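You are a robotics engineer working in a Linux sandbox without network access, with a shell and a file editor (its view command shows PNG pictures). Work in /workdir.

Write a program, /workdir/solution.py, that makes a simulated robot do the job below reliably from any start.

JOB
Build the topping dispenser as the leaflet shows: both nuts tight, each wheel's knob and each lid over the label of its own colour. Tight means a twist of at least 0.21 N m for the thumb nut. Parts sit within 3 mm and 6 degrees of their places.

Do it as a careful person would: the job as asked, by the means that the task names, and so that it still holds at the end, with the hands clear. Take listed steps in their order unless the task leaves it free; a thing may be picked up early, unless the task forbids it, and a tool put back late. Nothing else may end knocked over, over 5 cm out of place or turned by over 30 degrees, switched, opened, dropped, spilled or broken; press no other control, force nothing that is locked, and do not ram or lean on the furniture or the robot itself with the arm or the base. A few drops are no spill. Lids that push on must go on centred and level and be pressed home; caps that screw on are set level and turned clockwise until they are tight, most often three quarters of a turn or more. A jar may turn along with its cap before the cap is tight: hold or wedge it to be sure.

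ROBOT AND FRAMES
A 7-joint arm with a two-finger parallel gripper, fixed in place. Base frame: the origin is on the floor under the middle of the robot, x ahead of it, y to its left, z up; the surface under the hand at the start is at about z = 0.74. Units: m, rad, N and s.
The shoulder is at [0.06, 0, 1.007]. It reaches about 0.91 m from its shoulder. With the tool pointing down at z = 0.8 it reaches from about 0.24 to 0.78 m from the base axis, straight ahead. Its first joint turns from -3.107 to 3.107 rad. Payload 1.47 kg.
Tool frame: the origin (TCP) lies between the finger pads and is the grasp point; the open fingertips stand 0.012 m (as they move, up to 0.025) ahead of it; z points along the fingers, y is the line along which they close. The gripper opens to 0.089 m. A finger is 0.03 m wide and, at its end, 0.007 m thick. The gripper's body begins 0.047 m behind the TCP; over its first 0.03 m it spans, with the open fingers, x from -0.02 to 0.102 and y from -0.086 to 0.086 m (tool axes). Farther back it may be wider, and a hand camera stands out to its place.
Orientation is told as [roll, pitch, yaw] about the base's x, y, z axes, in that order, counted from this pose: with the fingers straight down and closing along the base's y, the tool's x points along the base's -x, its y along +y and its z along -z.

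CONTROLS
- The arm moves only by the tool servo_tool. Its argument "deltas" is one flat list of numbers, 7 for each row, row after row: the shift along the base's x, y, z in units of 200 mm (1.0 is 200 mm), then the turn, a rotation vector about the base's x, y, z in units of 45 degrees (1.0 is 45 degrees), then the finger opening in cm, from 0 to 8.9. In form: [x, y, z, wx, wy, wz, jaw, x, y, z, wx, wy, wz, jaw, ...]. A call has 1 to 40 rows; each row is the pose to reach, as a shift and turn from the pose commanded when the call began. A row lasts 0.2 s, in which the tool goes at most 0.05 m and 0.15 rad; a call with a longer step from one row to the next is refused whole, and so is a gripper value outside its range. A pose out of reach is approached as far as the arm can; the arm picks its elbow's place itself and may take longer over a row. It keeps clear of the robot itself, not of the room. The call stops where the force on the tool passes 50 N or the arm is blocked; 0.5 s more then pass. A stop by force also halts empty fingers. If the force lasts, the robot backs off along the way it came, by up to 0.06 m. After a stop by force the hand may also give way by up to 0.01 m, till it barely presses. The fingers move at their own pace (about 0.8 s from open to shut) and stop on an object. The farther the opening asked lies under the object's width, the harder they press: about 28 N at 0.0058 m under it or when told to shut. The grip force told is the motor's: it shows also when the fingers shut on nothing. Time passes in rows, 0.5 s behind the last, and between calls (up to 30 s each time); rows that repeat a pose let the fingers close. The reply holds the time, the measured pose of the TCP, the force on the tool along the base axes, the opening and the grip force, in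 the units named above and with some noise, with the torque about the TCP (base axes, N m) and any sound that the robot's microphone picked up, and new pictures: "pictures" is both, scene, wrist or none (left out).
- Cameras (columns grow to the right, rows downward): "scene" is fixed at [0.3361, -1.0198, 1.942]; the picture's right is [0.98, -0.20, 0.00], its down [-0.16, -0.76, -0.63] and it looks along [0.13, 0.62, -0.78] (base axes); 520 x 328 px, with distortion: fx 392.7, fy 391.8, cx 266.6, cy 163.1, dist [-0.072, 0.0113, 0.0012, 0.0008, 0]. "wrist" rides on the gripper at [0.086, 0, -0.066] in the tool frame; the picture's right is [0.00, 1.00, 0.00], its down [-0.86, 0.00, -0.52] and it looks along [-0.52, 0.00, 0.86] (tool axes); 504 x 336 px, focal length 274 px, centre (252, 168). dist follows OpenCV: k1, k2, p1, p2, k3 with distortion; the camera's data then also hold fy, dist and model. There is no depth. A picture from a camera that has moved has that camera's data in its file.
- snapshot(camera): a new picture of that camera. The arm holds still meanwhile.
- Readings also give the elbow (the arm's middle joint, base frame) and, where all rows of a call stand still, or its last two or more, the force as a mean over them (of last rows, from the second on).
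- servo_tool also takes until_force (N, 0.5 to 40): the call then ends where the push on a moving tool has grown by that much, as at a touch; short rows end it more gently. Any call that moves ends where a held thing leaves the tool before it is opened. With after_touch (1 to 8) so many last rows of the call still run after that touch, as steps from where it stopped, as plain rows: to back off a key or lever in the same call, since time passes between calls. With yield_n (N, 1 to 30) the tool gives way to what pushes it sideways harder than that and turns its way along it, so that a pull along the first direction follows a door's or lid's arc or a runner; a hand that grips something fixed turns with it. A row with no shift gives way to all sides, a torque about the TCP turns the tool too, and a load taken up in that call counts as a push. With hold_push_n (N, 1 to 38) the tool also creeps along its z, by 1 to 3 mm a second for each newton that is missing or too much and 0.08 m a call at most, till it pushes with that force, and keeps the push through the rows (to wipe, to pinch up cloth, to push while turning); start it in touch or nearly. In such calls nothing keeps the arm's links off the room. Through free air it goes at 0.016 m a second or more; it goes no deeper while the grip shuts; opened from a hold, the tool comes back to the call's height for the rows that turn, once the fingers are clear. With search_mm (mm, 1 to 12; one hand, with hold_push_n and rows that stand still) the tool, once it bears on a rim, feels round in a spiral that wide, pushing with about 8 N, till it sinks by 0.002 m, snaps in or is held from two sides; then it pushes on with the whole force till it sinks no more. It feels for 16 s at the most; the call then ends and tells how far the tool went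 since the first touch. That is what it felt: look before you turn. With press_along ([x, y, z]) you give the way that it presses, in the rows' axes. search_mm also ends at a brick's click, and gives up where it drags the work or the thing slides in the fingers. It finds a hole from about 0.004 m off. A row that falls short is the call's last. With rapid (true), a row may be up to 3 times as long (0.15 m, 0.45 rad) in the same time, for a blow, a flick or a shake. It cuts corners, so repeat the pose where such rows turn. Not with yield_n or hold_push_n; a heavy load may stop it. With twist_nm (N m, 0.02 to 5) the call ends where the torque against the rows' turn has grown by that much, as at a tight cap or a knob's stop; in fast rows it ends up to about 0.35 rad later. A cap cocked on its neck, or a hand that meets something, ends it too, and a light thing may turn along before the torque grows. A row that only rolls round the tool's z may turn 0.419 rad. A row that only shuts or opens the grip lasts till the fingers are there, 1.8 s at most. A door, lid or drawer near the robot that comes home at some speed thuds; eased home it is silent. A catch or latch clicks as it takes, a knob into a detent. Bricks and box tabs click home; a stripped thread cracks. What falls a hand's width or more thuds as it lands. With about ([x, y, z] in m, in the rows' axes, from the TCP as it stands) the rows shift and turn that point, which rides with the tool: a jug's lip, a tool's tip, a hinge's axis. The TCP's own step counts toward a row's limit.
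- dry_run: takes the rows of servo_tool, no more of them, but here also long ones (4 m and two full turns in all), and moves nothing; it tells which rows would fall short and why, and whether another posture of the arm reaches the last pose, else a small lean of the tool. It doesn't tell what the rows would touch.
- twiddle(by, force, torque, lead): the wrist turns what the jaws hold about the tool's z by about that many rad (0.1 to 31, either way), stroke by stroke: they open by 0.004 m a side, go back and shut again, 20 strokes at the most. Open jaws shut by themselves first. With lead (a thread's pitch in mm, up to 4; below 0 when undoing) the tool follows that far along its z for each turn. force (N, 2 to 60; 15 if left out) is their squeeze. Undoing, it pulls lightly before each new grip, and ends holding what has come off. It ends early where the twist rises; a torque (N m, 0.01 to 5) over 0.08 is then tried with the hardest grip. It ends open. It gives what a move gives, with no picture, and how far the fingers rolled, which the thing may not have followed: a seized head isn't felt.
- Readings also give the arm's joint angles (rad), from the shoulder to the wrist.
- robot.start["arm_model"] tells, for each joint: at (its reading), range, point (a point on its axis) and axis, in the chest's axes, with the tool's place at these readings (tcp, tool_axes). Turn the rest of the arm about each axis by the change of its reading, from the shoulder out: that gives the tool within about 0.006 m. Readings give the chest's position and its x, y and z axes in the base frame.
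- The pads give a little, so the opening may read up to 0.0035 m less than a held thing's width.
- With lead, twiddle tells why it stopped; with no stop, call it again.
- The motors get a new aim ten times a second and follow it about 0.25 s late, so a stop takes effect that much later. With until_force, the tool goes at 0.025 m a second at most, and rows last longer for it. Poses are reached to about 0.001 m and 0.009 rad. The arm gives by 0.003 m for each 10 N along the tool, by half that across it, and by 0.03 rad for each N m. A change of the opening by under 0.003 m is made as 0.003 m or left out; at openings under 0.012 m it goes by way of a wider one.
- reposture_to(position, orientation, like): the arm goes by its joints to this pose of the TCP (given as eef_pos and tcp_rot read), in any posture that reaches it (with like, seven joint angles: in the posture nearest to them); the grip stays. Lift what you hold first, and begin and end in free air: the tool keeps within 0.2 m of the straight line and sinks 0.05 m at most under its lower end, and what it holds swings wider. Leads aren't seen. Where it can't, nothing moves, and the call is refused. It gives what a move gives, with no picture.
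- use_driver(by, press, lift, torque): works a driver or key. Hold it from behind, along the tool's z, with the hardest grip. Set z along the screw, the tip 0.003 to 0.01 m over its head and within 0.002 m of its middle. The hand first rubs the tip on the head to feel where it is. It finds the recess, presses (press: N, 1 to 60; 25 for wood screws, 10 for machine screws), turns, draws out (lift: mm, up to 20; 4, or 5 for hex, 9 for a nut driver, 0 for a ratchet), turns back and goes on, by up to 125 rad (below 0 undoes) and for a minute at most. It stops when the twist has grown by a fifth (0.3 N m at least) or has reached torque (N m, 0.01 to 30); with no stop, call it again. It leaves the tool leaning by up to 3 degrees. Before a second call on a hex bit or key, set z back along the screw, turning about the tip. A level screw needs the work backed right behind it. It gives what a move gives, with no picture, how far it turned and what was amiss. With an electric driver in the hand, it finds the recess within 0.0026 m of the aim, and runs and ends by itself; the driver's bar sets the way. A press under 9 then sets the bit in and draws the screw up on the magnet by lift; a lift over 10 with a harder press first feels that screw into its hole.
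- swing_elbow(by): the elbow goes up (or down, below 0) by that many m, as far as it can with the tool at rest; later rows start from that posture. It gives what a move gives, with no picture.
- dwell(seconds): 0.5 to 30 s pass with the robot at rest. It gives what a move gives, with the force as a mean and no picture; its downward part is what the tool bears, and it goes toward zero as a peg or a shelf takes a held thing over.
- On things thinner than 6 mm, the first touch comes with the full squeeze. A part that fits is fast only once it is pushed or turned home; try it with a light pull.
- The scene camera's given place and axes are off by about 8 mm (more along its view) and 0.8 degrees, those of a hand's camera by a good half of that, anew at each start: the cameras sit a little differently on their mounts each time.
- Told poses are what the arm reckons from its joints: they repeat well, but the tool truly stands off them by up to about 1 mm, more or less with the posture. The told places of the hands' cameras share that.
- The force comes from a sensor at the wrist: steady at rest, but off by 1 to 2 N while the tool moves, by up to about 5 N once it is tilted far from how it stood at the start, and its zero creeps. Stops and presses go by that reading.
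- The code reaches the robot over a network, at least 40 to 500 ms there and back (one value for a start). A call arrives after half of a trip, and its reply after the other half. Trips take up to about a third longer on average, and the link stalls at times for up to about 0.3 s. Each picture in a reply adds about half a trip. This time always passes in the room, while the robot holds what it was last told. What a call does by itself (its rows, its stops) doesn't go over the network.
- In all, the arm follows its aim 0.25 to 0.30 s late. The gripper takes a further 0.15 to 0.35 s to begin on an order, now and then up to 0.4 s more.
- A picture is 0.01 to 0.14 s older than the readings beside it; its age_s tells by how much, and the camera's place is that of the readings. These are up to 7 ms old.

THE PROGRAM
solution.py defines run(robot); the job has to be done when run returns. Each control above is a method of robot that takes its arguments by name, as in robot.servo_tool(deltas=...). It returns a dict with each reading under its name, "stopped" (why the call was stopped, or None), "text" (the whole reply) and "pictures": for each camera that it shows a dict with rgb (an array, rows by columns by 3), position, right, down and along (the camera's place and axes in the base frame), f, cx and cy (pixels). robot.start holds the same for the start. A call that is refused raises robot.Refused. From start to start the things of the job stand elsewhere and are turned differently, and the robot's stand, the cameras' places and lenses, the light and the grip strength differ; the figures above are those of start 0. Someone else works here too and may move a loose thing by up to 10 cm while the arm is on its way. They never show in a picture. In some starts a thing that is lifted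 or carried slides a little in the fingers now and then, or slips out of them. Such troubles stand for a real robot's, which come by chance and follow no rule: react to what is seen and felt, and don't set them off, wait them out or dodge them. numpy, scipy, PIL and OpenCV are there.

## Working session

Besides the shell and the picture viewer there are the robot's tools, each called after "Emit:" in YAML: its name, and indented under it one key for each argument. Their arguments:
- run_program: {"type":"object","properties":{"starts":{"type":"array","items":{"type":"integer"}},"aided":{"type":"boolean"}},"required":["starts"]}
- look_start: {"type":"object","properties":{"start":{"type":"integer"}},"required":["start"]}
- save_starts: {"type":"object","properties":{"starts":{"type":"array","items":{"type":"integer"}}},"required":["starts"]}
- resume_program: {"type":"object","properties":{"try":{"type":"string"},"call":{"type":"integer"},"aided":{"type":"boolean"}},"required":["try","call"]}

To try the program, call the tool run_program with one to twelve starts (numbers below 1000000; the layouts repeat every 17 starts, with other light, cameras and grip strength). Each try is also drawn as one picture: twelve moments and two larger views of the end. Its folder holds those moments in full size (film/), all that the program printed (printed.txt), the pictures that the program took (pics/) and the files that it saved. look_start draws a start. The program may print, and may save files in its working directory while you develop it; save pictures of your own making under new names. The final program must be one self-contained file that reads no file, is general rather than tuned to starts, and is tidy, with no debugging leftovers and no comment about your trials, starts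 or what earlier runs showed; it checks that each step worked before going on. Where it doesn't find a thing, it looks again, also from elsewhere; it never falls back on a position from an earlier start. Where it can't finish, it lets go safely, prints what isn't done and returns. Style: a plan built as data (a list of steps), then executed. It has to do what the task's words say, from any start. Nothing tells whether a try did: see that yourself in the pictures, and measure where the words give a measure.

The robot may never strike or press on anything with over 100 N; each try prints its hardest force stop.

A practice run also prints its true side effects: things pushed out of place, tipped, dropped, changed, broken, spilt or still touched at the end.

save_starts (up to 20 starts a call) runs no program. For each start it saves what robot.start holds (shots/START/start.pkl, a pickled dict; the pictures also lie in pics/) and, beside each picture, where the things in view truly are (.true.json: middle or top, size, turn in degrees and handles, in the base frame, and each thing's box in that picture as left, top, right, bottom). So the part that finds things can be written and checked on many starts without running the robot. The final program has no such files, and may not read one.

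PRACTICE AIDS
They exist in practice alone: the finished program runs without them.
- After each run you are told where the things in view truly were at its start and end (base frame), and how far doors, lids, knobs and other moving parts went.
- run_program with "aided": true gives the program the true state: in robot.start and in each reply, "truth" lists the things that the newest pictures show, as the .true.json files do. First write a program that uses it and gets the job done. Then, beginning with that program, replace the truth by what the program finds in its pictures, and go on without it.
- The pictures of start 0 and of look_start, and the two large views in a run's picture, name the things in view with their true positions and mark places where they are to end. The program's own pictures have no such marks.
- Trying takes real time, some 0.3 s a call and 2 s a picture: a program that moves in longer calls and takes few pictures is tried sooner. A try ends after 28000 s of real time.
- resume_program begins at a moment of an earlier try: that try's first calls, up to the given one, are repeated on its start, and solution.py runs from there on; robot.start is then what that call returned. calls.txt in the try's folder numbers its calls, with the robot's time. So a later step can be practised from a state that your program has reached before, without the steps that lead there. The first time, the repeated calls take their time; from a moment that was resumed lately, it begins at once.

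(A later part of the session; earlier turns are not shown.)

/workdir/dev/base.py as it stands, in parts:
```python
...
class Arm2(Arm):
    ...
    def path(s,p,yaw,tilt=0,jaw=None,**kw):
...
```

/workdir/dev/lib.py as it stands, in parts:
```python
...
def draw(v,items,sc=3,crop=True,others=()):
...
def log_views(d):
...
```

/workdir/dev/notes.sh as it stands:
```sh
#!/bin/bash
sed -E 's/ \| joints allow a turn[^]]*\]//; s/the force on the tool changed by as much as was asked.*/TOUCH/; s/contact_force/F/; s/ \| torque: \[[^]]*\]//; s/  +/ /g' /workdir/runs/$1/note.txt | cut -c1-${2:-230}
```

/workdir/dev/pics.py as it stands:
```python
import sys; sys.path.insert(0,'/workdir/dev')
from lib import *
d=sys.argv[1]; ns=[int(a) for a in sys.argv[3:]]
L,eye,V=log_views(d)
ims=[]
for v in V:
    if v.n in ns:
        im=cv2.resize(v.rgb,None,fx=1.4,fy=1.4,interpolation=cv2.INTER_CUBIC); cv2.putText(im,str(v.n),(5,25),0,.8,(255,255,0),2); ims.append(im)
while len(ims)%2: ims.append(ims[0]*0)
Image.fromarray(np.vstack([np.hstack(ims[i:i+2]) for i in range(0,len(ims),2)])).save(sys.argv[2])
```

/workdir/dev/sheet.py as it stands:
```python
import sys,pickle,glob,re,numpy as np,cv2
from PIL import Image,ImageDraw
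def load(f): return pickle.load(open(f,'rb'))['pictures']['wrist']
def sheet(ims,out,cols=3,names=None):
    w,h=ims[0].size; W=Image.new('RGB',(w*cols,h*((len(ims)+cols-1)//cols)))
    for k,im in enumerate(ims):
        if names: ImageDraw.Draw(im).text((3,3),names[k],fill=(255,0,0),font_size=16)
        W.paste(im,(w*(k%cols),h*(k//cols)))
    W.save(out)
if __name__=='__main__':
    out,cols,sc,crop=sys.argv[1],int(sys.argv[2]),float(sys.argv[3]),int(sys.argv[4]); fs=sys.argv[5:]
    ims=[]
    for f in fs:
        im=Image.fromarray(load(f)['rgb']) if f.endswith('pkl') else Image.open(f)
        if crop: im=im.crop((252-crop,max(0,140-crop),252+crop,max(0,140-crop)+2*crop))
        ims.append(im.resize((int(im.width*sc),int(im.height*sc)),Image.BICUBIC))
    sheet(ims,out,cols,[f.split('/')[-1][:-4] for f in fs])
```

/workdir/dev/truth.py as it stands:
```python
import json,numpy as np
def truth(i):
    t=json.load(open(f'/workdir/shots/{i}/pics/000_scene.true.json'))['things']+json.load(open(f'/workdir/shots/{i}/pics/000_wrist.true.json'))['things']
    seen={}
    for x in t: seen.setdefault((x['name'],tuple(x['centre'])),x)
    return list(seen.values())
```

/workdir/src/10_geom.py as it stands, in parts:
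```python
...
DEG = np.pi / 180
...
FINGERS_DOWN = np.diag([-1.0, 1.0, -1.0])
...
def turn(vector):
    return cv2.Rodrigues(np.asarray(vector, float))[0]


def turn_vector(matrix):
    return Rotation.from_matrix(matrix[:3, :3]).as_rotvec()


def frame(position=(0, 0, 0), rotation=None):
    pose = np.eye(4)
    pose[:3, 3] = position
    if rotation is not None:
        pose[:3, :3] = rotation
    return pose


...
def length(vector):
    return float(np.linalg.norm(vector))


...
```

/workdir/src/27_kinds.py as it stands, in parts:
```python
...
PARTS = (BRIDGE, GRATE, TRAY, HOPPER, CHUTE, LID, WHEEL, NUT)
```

View /workdir/v/n15.png

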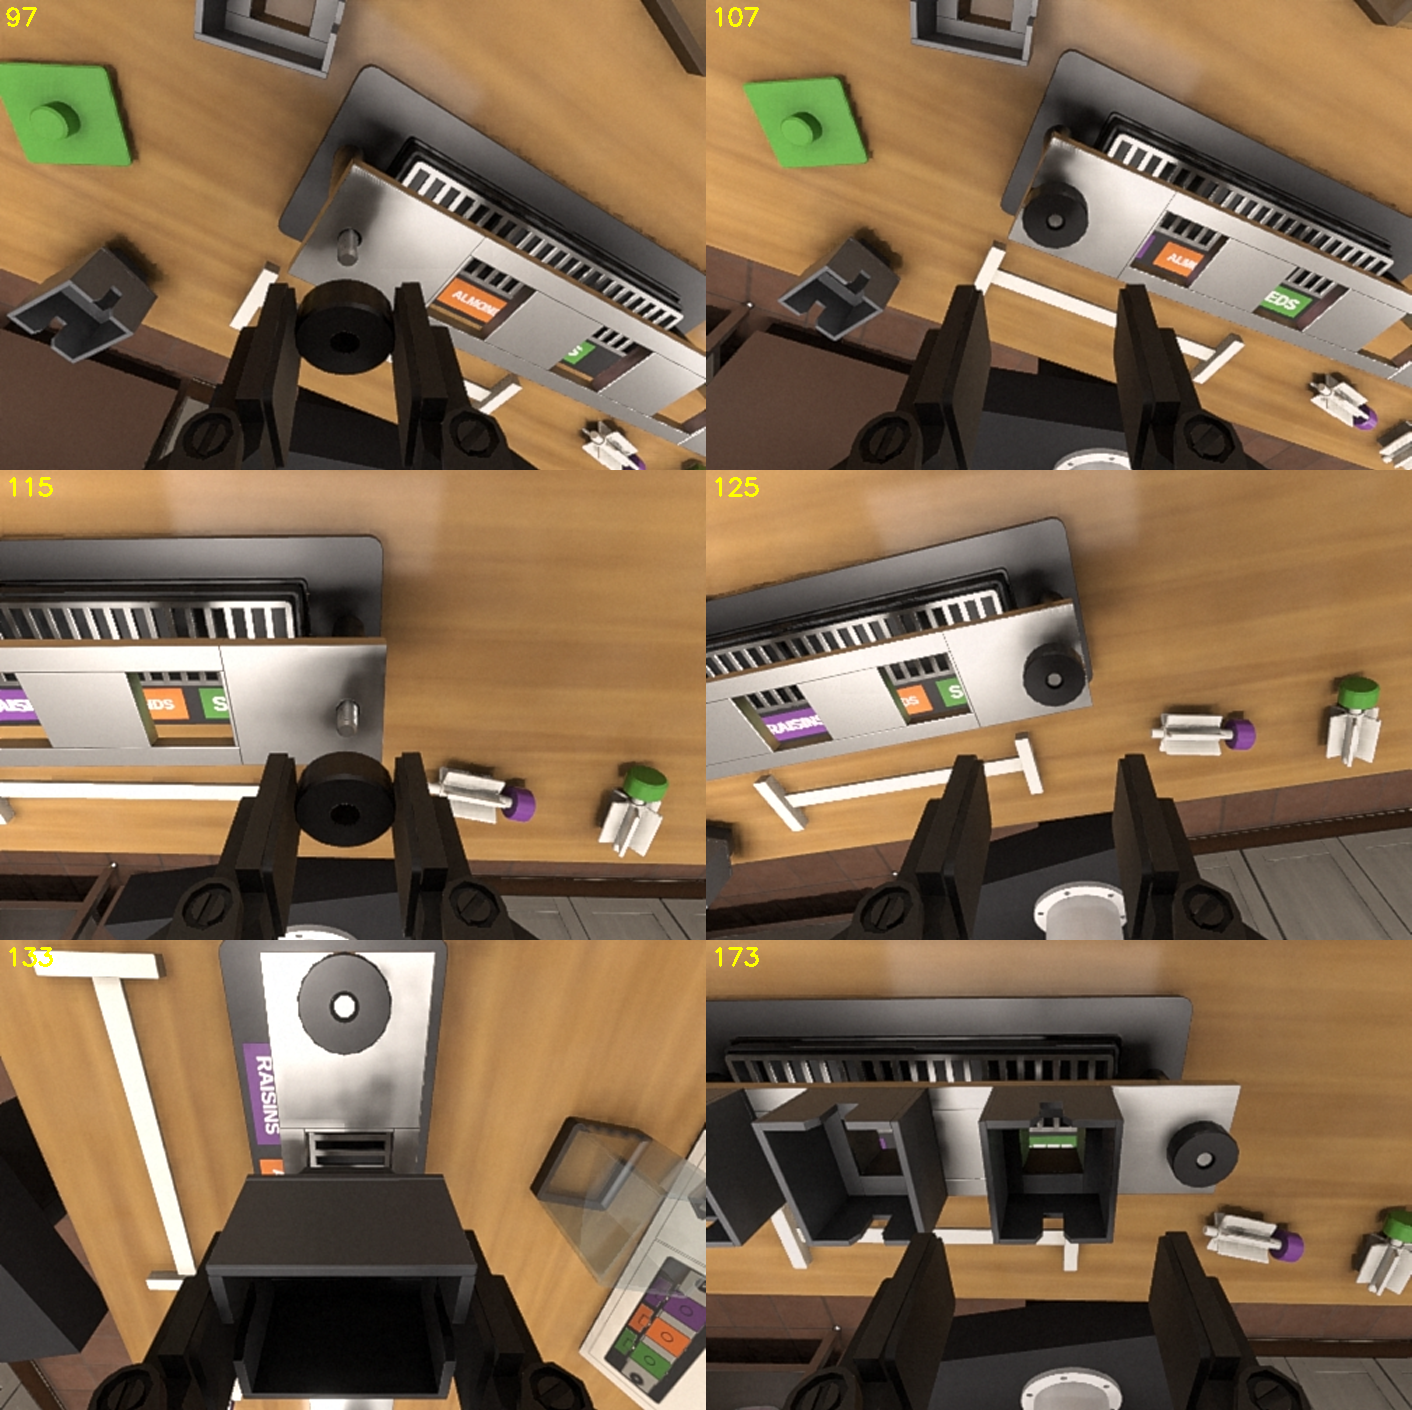

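```bash
cd /workdir && cat > dev/t_noise.py <<'E'
import sys; sys.path.insert(0,'/workdir/dev')
from lib import *
L=[l for l in pickle.load(open(f'/workdir/runs/{sys.argv[1]}/log.pkl','rb')) if 'reply' in l]
P=lambda r: frame(r['eef_pos'],Rotation.from_euler('xyz',r['tcp_rot']).as_matrix()@FINGERS_DOWN)
cmd=P(L[0]['reply'])
for l in L[1:]:
    r=l['reply']; m=P(r); tag=''
    if l['name']=='servo_tool':
        rows=np.reshape(l['kw']['deltas'],(-1,7)); d=rows[-1]
        cmd=frame(cmd[:3,3]+d[:3]*.2,turn(d[3:6]*45*DEG)@cmd[:3,:3]); tag=f"{len(rows)} rows {length(d[:3])*200:.1f}mm "+' '.join(k for k in l['kw'] if k!='deltas')
    if int(sys.argv[2])<=l['n']<=int(sys.argv[3]):
        print(l['n'],r['time_s'],np.round((m-cmd)[:3,3]*1000,1),np.round(turn_vector(m[:3,:3]@cmd[:3,:3].T)/DEG,2),tag,'STOP' if r['stopped'] else '',r['contact_force'])
    if r['stopped'] or l['name']!='servo_tool' or 'hold_push_n' in l['kw']: cmd=m
E
python dev/t_noise.py 009_start15 41 90
```

```text
41 85.9 [-0.4 -0.  -0.1] [ 0.23 -0.19 -0.27] 1 rows 0.0mm pictures  [-0.2, -1.0, -0.7]
42 103.5 [-0.2  0.3 -0.1] [ 0.22 -0.05 -0.2 ] 31 rows 762.6mm   [0.3, 0.0, 0.1]
43 104.5 [-0.4 -0.  -0.1] [ 0.09 -0.14 -0.2 ] 1 rows 0.0mm pictures  [0.6, 0.2, -0.2]
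44 105.9 [ 0.3  0.  -0.1] [ 0.22 -0.05 -0.08] 2 rows 48.2mm   [0.9, 0.0, 0.4]
45 107.8 [-0.6  0.1 -0.7] [0.36 0.04 0.04] 5 rows 21.8mm until_force  [0.8, 0.1, 0.3]
46 109.2 [-0.3  0.1 -0.4] [ 0.14 -0.44  0.04] 1 rows 0.0mm   [1.0, 0.4, -0.3]
47 110.6 [-0.   0.  -0.1] [ 0.09 -0.14  0.09] 3 rows 70.0mm   [0.8, -0.1, -1.3]
48 114.9 [0.  0.2 0. ] [ 0.09 -0.13 -0.38] 17 rows 318.2mm   [0.6, -0.2, -1.1]
49 115.9 [ 0.   0.3 -0.2] [ 0.09 -0.13 -0.38] 1 rows 0.0mm pictures  [0.6, -0.3, -0.9]
50 117.3 [ 0.  -0.   0.1] [ 0.34 -0.14 -0.29] 2 rows 20.5mm   [0.6, 0.2, -0.9]
51 118.6 [-0.  -0.1  0.2] [ 0.1   0.05 -0.21] 2 rows 0.4mm   [0.5, 0.1, -0.6]
52 119.8 [-0.   0.7 -0.5] [ 0.17 -0.33 -0.  ] 2 rows 0.2mm   [1.0, -0.1, -0.7]
53 121.5 [-0.1  0.7  3.4] [ 0.33 -0.2   0.08] 3 rows 11.3mm until_force STOP [0.8, -0.4, 0.4]
54 123.1 [0.3 0.  0. ] [ 0.04 -0.12 -0.11] 4 rows 0.0mm hold_push_n  [0.4, 0.4, 5.5]
55 125.4 [-0.1  0.  -0.1] [-0.04  0.12 -0.  ] 1 rows 0.0mm   [0.3, 0.5, -0.1]
56 126.8 [-0.4 -0.9 -3.3] [ 0.06 -0.01 -0.  ] 3 rows 70.0mm   [0.9, 0.1, -0.2]
57 127.8 [-0.3 -0.9 -3.7] [-0.04  0.12 -0.  ] 1 rows 0.0mm pictures  [1.0, 0.0, -0.5]
58 132.1 [-0.8 -0.8 -3.6] [-0.17  0.12  0.03] 16 rows 342.9mm   [1.0, 0.1, -0.1]
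59 133.1 [-0.8 -0.3 -3.2] [-0.17  0.12  0.14] 1 rows 0.0mm pictures  [0.3, -0.1, 0.1]
60 134.7 [-0.3  0.  -3.6] [-0.28  0.13  0.24] 2 rows 52.0mm   [0.4, 0.4, 0.1]
61 136.3 [-0.4 -0.4 -2.9] [-0.4   0.13 -0.13] 4 rows 18.1mm until_force  [1.0, 0.1, 0.2]
62 137.7 [-0.5 -0.4 -2.8] [-0.4   0.13 -0.13] 1 rows 0.0mm   [0.4, 0.3, 0.4]
63 139.2 [-0.4  0.5 -3.7] [-0.4   0.13 -0.07] 3 rows 70.0mm   [0.3, -0.2, -1.3]
64 145.5 [-0.6  0.9 -3.4] [ 0.02 -0.14 -0.19] 27 rows 330.7mm   [0.6, 0.0, -1.2]
65 147.5 [-0.1 -0.7 -3.5] [ 0.3  -0.36 -0.15] 6 rows 98.6mm   [0.5, -0.3, -0.9]
66 148.5 [-0.4 -0.2 -3.3] [ 0.31 -0.3  -0.09] 1 rows 0.0mm pictures  [0.5, -0.3, -0.8]
67 149.9 [-0.2 -0.3 -3.5] [ 0.35 -0.04  0.13] 2 rows 21.0mm   [0.8, -0.1, -1.0]
68 151.2 [ 0.  -0.4 -3.6] [0.37 0.1  0.35] 2 rows 0.3mm   [0.7, 0.0, -0.9]
69 152.4 [-0.9 -0.1 -3.4] [ 0.2  -0.13  0.11] 2 rows 0.3mm   [0.8, -0.4, -1.0]
70 154.0 [-0.  -0.3 -2.8] [ 0.24  0.12 -0.19] 4 rows 17.3mm until_force  [0.5, 0.1, -1.1]
71 155.5 [-0.1 -0.3 -3.1] [ 0.24  0.12 -0.19] 1 rows 0.0mm   [0.3, 0.0, 0.0]
72 156.9 [ 0.2 -0.3 -2.6] [ 0.18 -0.22 -0.07] 3 rows 70.0mm   [1.1, 0.0, -0.1]
73 157.9 [ 0.3 -0.3 -3. ] [ 0.2  -0.1  -0.07] 1 rows 0.0mm pictures  [1.0, 0.0, 0.0]
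74 160.9 [-0.3 -0.5 -3.4] [ 0.14 -0.    0.1 ] 9 rows 148.4mm   [0.8, -0.1, 0.5]
75 162.0 [-0.3 -0.5 -3.1] [ 0.18 -0.13  0.1 ] 1 rows 0.0mm pictures  [0.8, 0.1, 0.1]
76 163.4 [-0.5 -0.3 -2.9] [0.18 0.07 0.24] 2 rows 50.7mm   [0.9, 0.4, -0.1]
77 165.0 [-0.2 -0.5 -3.4] [-0.   -0.11 -0.13] 4 rows 19.9mm until_force  [0.9, -0.2, 0.1]
78 166.4 [-0.4 -0.4 -3.3] [-0.03 -0.22 -0.02] 1 rows 0.0mm   [-0.5, -0.2, 2.2]
79 168.0 [-1.  -0.6 -3.2] [ 0.33 -0.18 -0.13] 3 rows 70.0mm   [0.7, 0.0, -3.2]
80 170.4 [ 0.3 -0.4 -3.2] [ 0.15 -0.1  -0.02] 7 rows 161.2mm   [0.7, 0.1, -2.9]
81 171.4 [-0.1 -0.2 -3.2] [ 0.26 -0.12 -0.02] 1 rows 0.0mm pictures  [0.8, -0.1, -2.8]
82 172.8 [-0.8 -0.3 -3.2] [0.38 0.   0.02] 2 rows 21.2mm   [0.2, 0.1, -2.9]
83 174.1 [-0.3 -0.2 -3. ] [0.49 0.13 0.06] 2 rows 0.8mm   [0.8, -0.1, -3.3]
84 175.3 [-0.2 -0.6 -2.5] [ 0.35 -0.23  0.22] 2 rows 0.6mm   [0.3, -0.2, -3.4]
85 177.7 [ 0.2 -0.8  1.6] [ 0.54 -0.01 -0.15] 7 rows 30.5mm until_force STOP [1.0, -0.2, -3.0]
86 179.3 [0.4 0.1 0. ] [-0.07 -0.05  0.23] 4 rows 0.0mm hold_push_n  [-1.1, -1.9, 5.2]
87 181.2 [-0.1  0.   0. ] [0. 0. 0.] 1 rows 0.0mm   [1.1, -0.2, -0.1]
88 182.6 [-0.9 -0.4 -3.3] [-0.33 -0.23 -0.11] 3 rows 70.0mm   [0.4, 0.2, 0.3]
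89 183.6 [-0.8 -0.4 -3.6] [-0.43 -0.1  -0.11] 1 rows 0.0mm pictures  [0.5, 0.0, 0.2]
90 189.2 [-1.3 -0.6 -3.7] [-0.    0.33  0.  ] 20 rows 282.2mm   [0.1, -0.5, 0.3]
```

```bash
cd /workdir && python dev/t_noise.py 009_start0 243 260; dev/notes.sh 009_start0 260 | grep -A14 "MOUNT hopper"; grep -rhi "short\|reach" runs/*/printed.txt | cut -c1-260 | sort | uniq -c | sort -rn | head -8
cat > dev/t_moved.py <<'E'
import sys; sys.path.insert(0,'/workdir/dev')
from lib import *
for d in sys.argv[1:]:
    L=[l for l in pickle.load(open(f'/workdir/runs/{d}/log.pkl','rb')) if 'reply' in l]
    T0=truth(int(d.split('start')[1])%17); seen=set()
    for l in L[:45]:
        for t in l['reply'].get('truth') or []:
            c=t.get('centre') or t.get('middle'); 
            if c is None: continue
            cand=[x for x in T0 if x['name']==t['name']]
            e=min([length(np.array(c)-x['centre']) for x in cand],default=-1)
            if e>.004 and t['name'] not in seen: seen.add(t['name']); print(d,l['n'],l['reply'].get('time_s'),t['name'],round(e,3),c,len(cand))
E
cat dev/truth.py; python dev/t_moved.py 008_start0 008_start5 008_start10 008_start13 009_start15
```

```text
243 742.6 [-1.4  0.2 -4.8] [-0.3   0.77  0.05] 1 rows 28.7mm   [0.2, -0.2, -1.0]
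244 745.1 [-1.1  0.7 -4.4] [-0.41  0.75  0.12] 9 rows 40.4mm until_force  [0.2, 0.1, -0.2]
245 746.5 [-1.   0.6 -4.1] [0.14 0.6  0.01] 1 rows 0.0mm   [0.6, 0.1, -0.2]
246 748.6 [-1.2 -0.3 -4.3] [0.14 0.6  0.01] 3 rows 70.0mm   [0.2, 0.0, -1.2]
247 752.6 [-1.1  0.3 -5.2] [0.59 0.28 0.07] 17 rows 292.7mm   [1.1, 0.3, -1.1]
248 754.2 [-0.8  0.1 -3.6] [ 0.69  0.06 -0.16] 1 rows 0.0mm pictures  [0.4, 0.1, -1.2]
249 755.5 [-0.9  0.1 -3.5] [ 0.45  0.02 -0.16] 2 rows 20.1mm   [0.4, 0.3, -1.1]
250 756.5 [-1.   0.2 -3.6] [ 0.79  0.36 -0.17] 2 rows 0.1mm   [0.4, 0.1, -1.3]
251 757.5 [-1.2  0.4 -3.9] [ 0.5   0.3  -0.17] 2 rows 0.2mm   [0.5, 0.1, -1.3]
252 759.0 [-0.7  0.2 -1.6] [ 0.65  0.09 -0.18] 4 rows 16.7mm until_force  [-0.3, -0.1, 3.0]
253 760.4 [-0.4  0.5 -2.1] [ 0.69 -0.14 -0.18] 4 rows 0.0mm hold_push_n  [-5.3, 0.3, 18.7]
254 762.1 [0.2 0.  0.1] [0.07 0.25 0.  ] 1 rows 0.0mm   [0.3, 0.1, -0.6]
255 763.4 [ -1.1  -0.2 -11.7] [0.09 0.13 0.  ] 3 rows 70.0mm   [0.4, 0.1, -0.5]
[240] MOUNT hopper -80 t 736.4
[240] pick hopper (520.5,353.2,739.9) yaw 9.1 tilt 0.0 cost 0.0 w 0.065 polar [ 0.654 0.58 0.83 0.495 -0. -0. ]
[242] fit hopper [-0.1 -0.1 -0. ] [-0. -0. -0.1] 0.69 | in stand (-344.9,80.6,0.0) yaw 88.8 tilt 0.0
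[244] feel short 0.4 [ 0.4 -0.5 -0.4] [-0.1 0. -0.1] F: [0.2, 0.1, -0.2] | opening: 0.0735
[246] picked 0.0648 [ 0.2 0. -1.2] [0.426, 0.435, 0.267, 1.679, -0.126, 1.038, 0.576]
[248] grip [-0.5 0.6 -1.7] [ 0.2 -0.4 -0.4] None
[248] disp [-0.3 -0.2 -0. ] [-0. 0. 0.]
[251] settle 3 [-0.2 0.1 0.3] [0. 0.3 0. ]
[252] feel short 2.3 [ 0.3 -0.4 -2.3] [ 0.2 -0.1 0. ] F: [-0.3, -0.1, 3.0] | opening: 0.0648
[253] push {'hold_push_n': 20} [-0.2 -0.3 0.5] [ 0.2 -0. 0. ] F: [-5.3, 0.3, 18.7] | mean force: [-4.51, 0.19, 15.46] | opening: 0.0648
[255] TROUBLE a move ended early: the arm fell short
      1 {'stopped': None, 'text': 'would fall short: row 2 (row 2: the arm is stretched; short by 0.554 m and 0.0 rad; no clear posture reaches the last pose from here)', 'would fall short': 'row 2 (row 2: the arm is stretched; short by 0.554 m and 0.0 rad; no clear p
      1 {'stopped': None, 'text': 'would fall short: row 2 (row 2: the arm is stretched; short by 0.529 m and 0.0 rad; no clear posture reaches the last pose from here)', 'would fall short': 'row 2 (row 2: the arm is stretched; short by 0.529 m and 0.0 rad; no clear p
      1 {'stopped': None, 'text': 'would fall short: row 2 (row 2: the arm is stretched; short by 0.484 m and 0.0 rad; no clear posture reaches the last pose from here)', 'would fall short': 'row 2 (row 2: the arm is stretched; short by 0.484 m and 0.0 rad; no clear p
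      1 {'stopped': None, 'text': 'would fall short: row 2 (row 2: the arm is stretched; short by 0.481 m and 0.0 rad; no clear posture reaches the last pose from here)', 'would fall short': 'row 2 (row 2: the arm is stretched; short by 0.481 m and 0.0 rad; no clear p
      1 {'stopped': None, 'text': 'every row is in reach', 'every row is in reach': '', 'truth': [{'name': 'dispenser stand', 'centre': [0.569, 0.089, 0.801], 'size': [0.336, 0.124, 0.122], 'yaw': -89.0, 'tilt': 0, 'foot_top_z': [0.74, 0.862]}, {'name': 'crumb tray', 
      1 {'stopped': None, 'text': 'every row is in reach', 'every row is in reach': '', 'truth': [{'name': 'dispenser stand', 'centre': [0.502, -0.001, 0.801], 'size': [0.336, 0.124, 0.122], 'yaw': -80.0, 'tilt': 0, 'foot_top_z': [0.74, 0.862]}, {'name': 'crumb tray',
      1 {'stopped': None, 'text': 'every row is in reach', 'every row is in reach': '', 'truth': [{'name': 'dispenser stand', 'centre': [0.501, -0.221, 0.801], 'size': [0.336, 0.124, 0.122], 'yaw': -132.0, 'tilt': 0, 'foot_top_z': [0.74, 0.862]}, {'name': 'crumb tray'
      1 {'stopped': None, 'text': 'every row is in reach', 'every row is in reach': '', 'truth': [{'name': 'dispenser stand', 'centre': [0.343, -0.383, 0.801], 'size': [0.336, 0.124, 0.122], 'yaw': -143.0, 'tilt': 0, 'foot_top_z': [0.74, 0.862]}, {'name': 'crumb tray'
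import json,numpy as np
def truth(i):
    t=json.load(open(f'/workdir/shots/{i}/pics/000_scene.true.json'))['things']+json.load(open(f'/workdir/shots/{i}/pics/000_wrist.true.json'))['things']
    seen={}
    for x in t: seen.setdefault((x['name'],tuple(x['centre'])),x)
    return list(seen.values())
008_start0 4 None thumb nut 0.106 [0.656, -0.132, 0.748] 1
008_start0 10 None hopper 0.128 [0.521, 0.353, 0.789] 2
```

```bash
cd /workdir
cat > dev/t_inhand.py <<'E'
import sys; sys.path.insert(0,'/workdir/dev')
from lib import *
name=sys.argv[1]; tag=sys.argv[2]; ims=[]; names=[]
for d in sys.argv[4:]:
    L,eye,V=log_views(d); V={v.n:v for v in V}
    for l in L:
        if l['name']=='fit' and l['tag']==tag and l['items'][0][0] in name.split(','):
            eye.error=l['error']; k=[k for k in PARTS if k.name==l['items'][0][0]][0]
            ims.append(draw(V[l['n']],[(k.shape,l['items'][0][1])],4)); names.append(f"{d} {l['n']}")
sheet(ims[:12],sys.argv[3],4,names)
E
python dev/t_inhand.py "thumb nut,hopper,paddle wheel" grip v/ih.png 009_start0 009_start15
```

```text
(no output)
```

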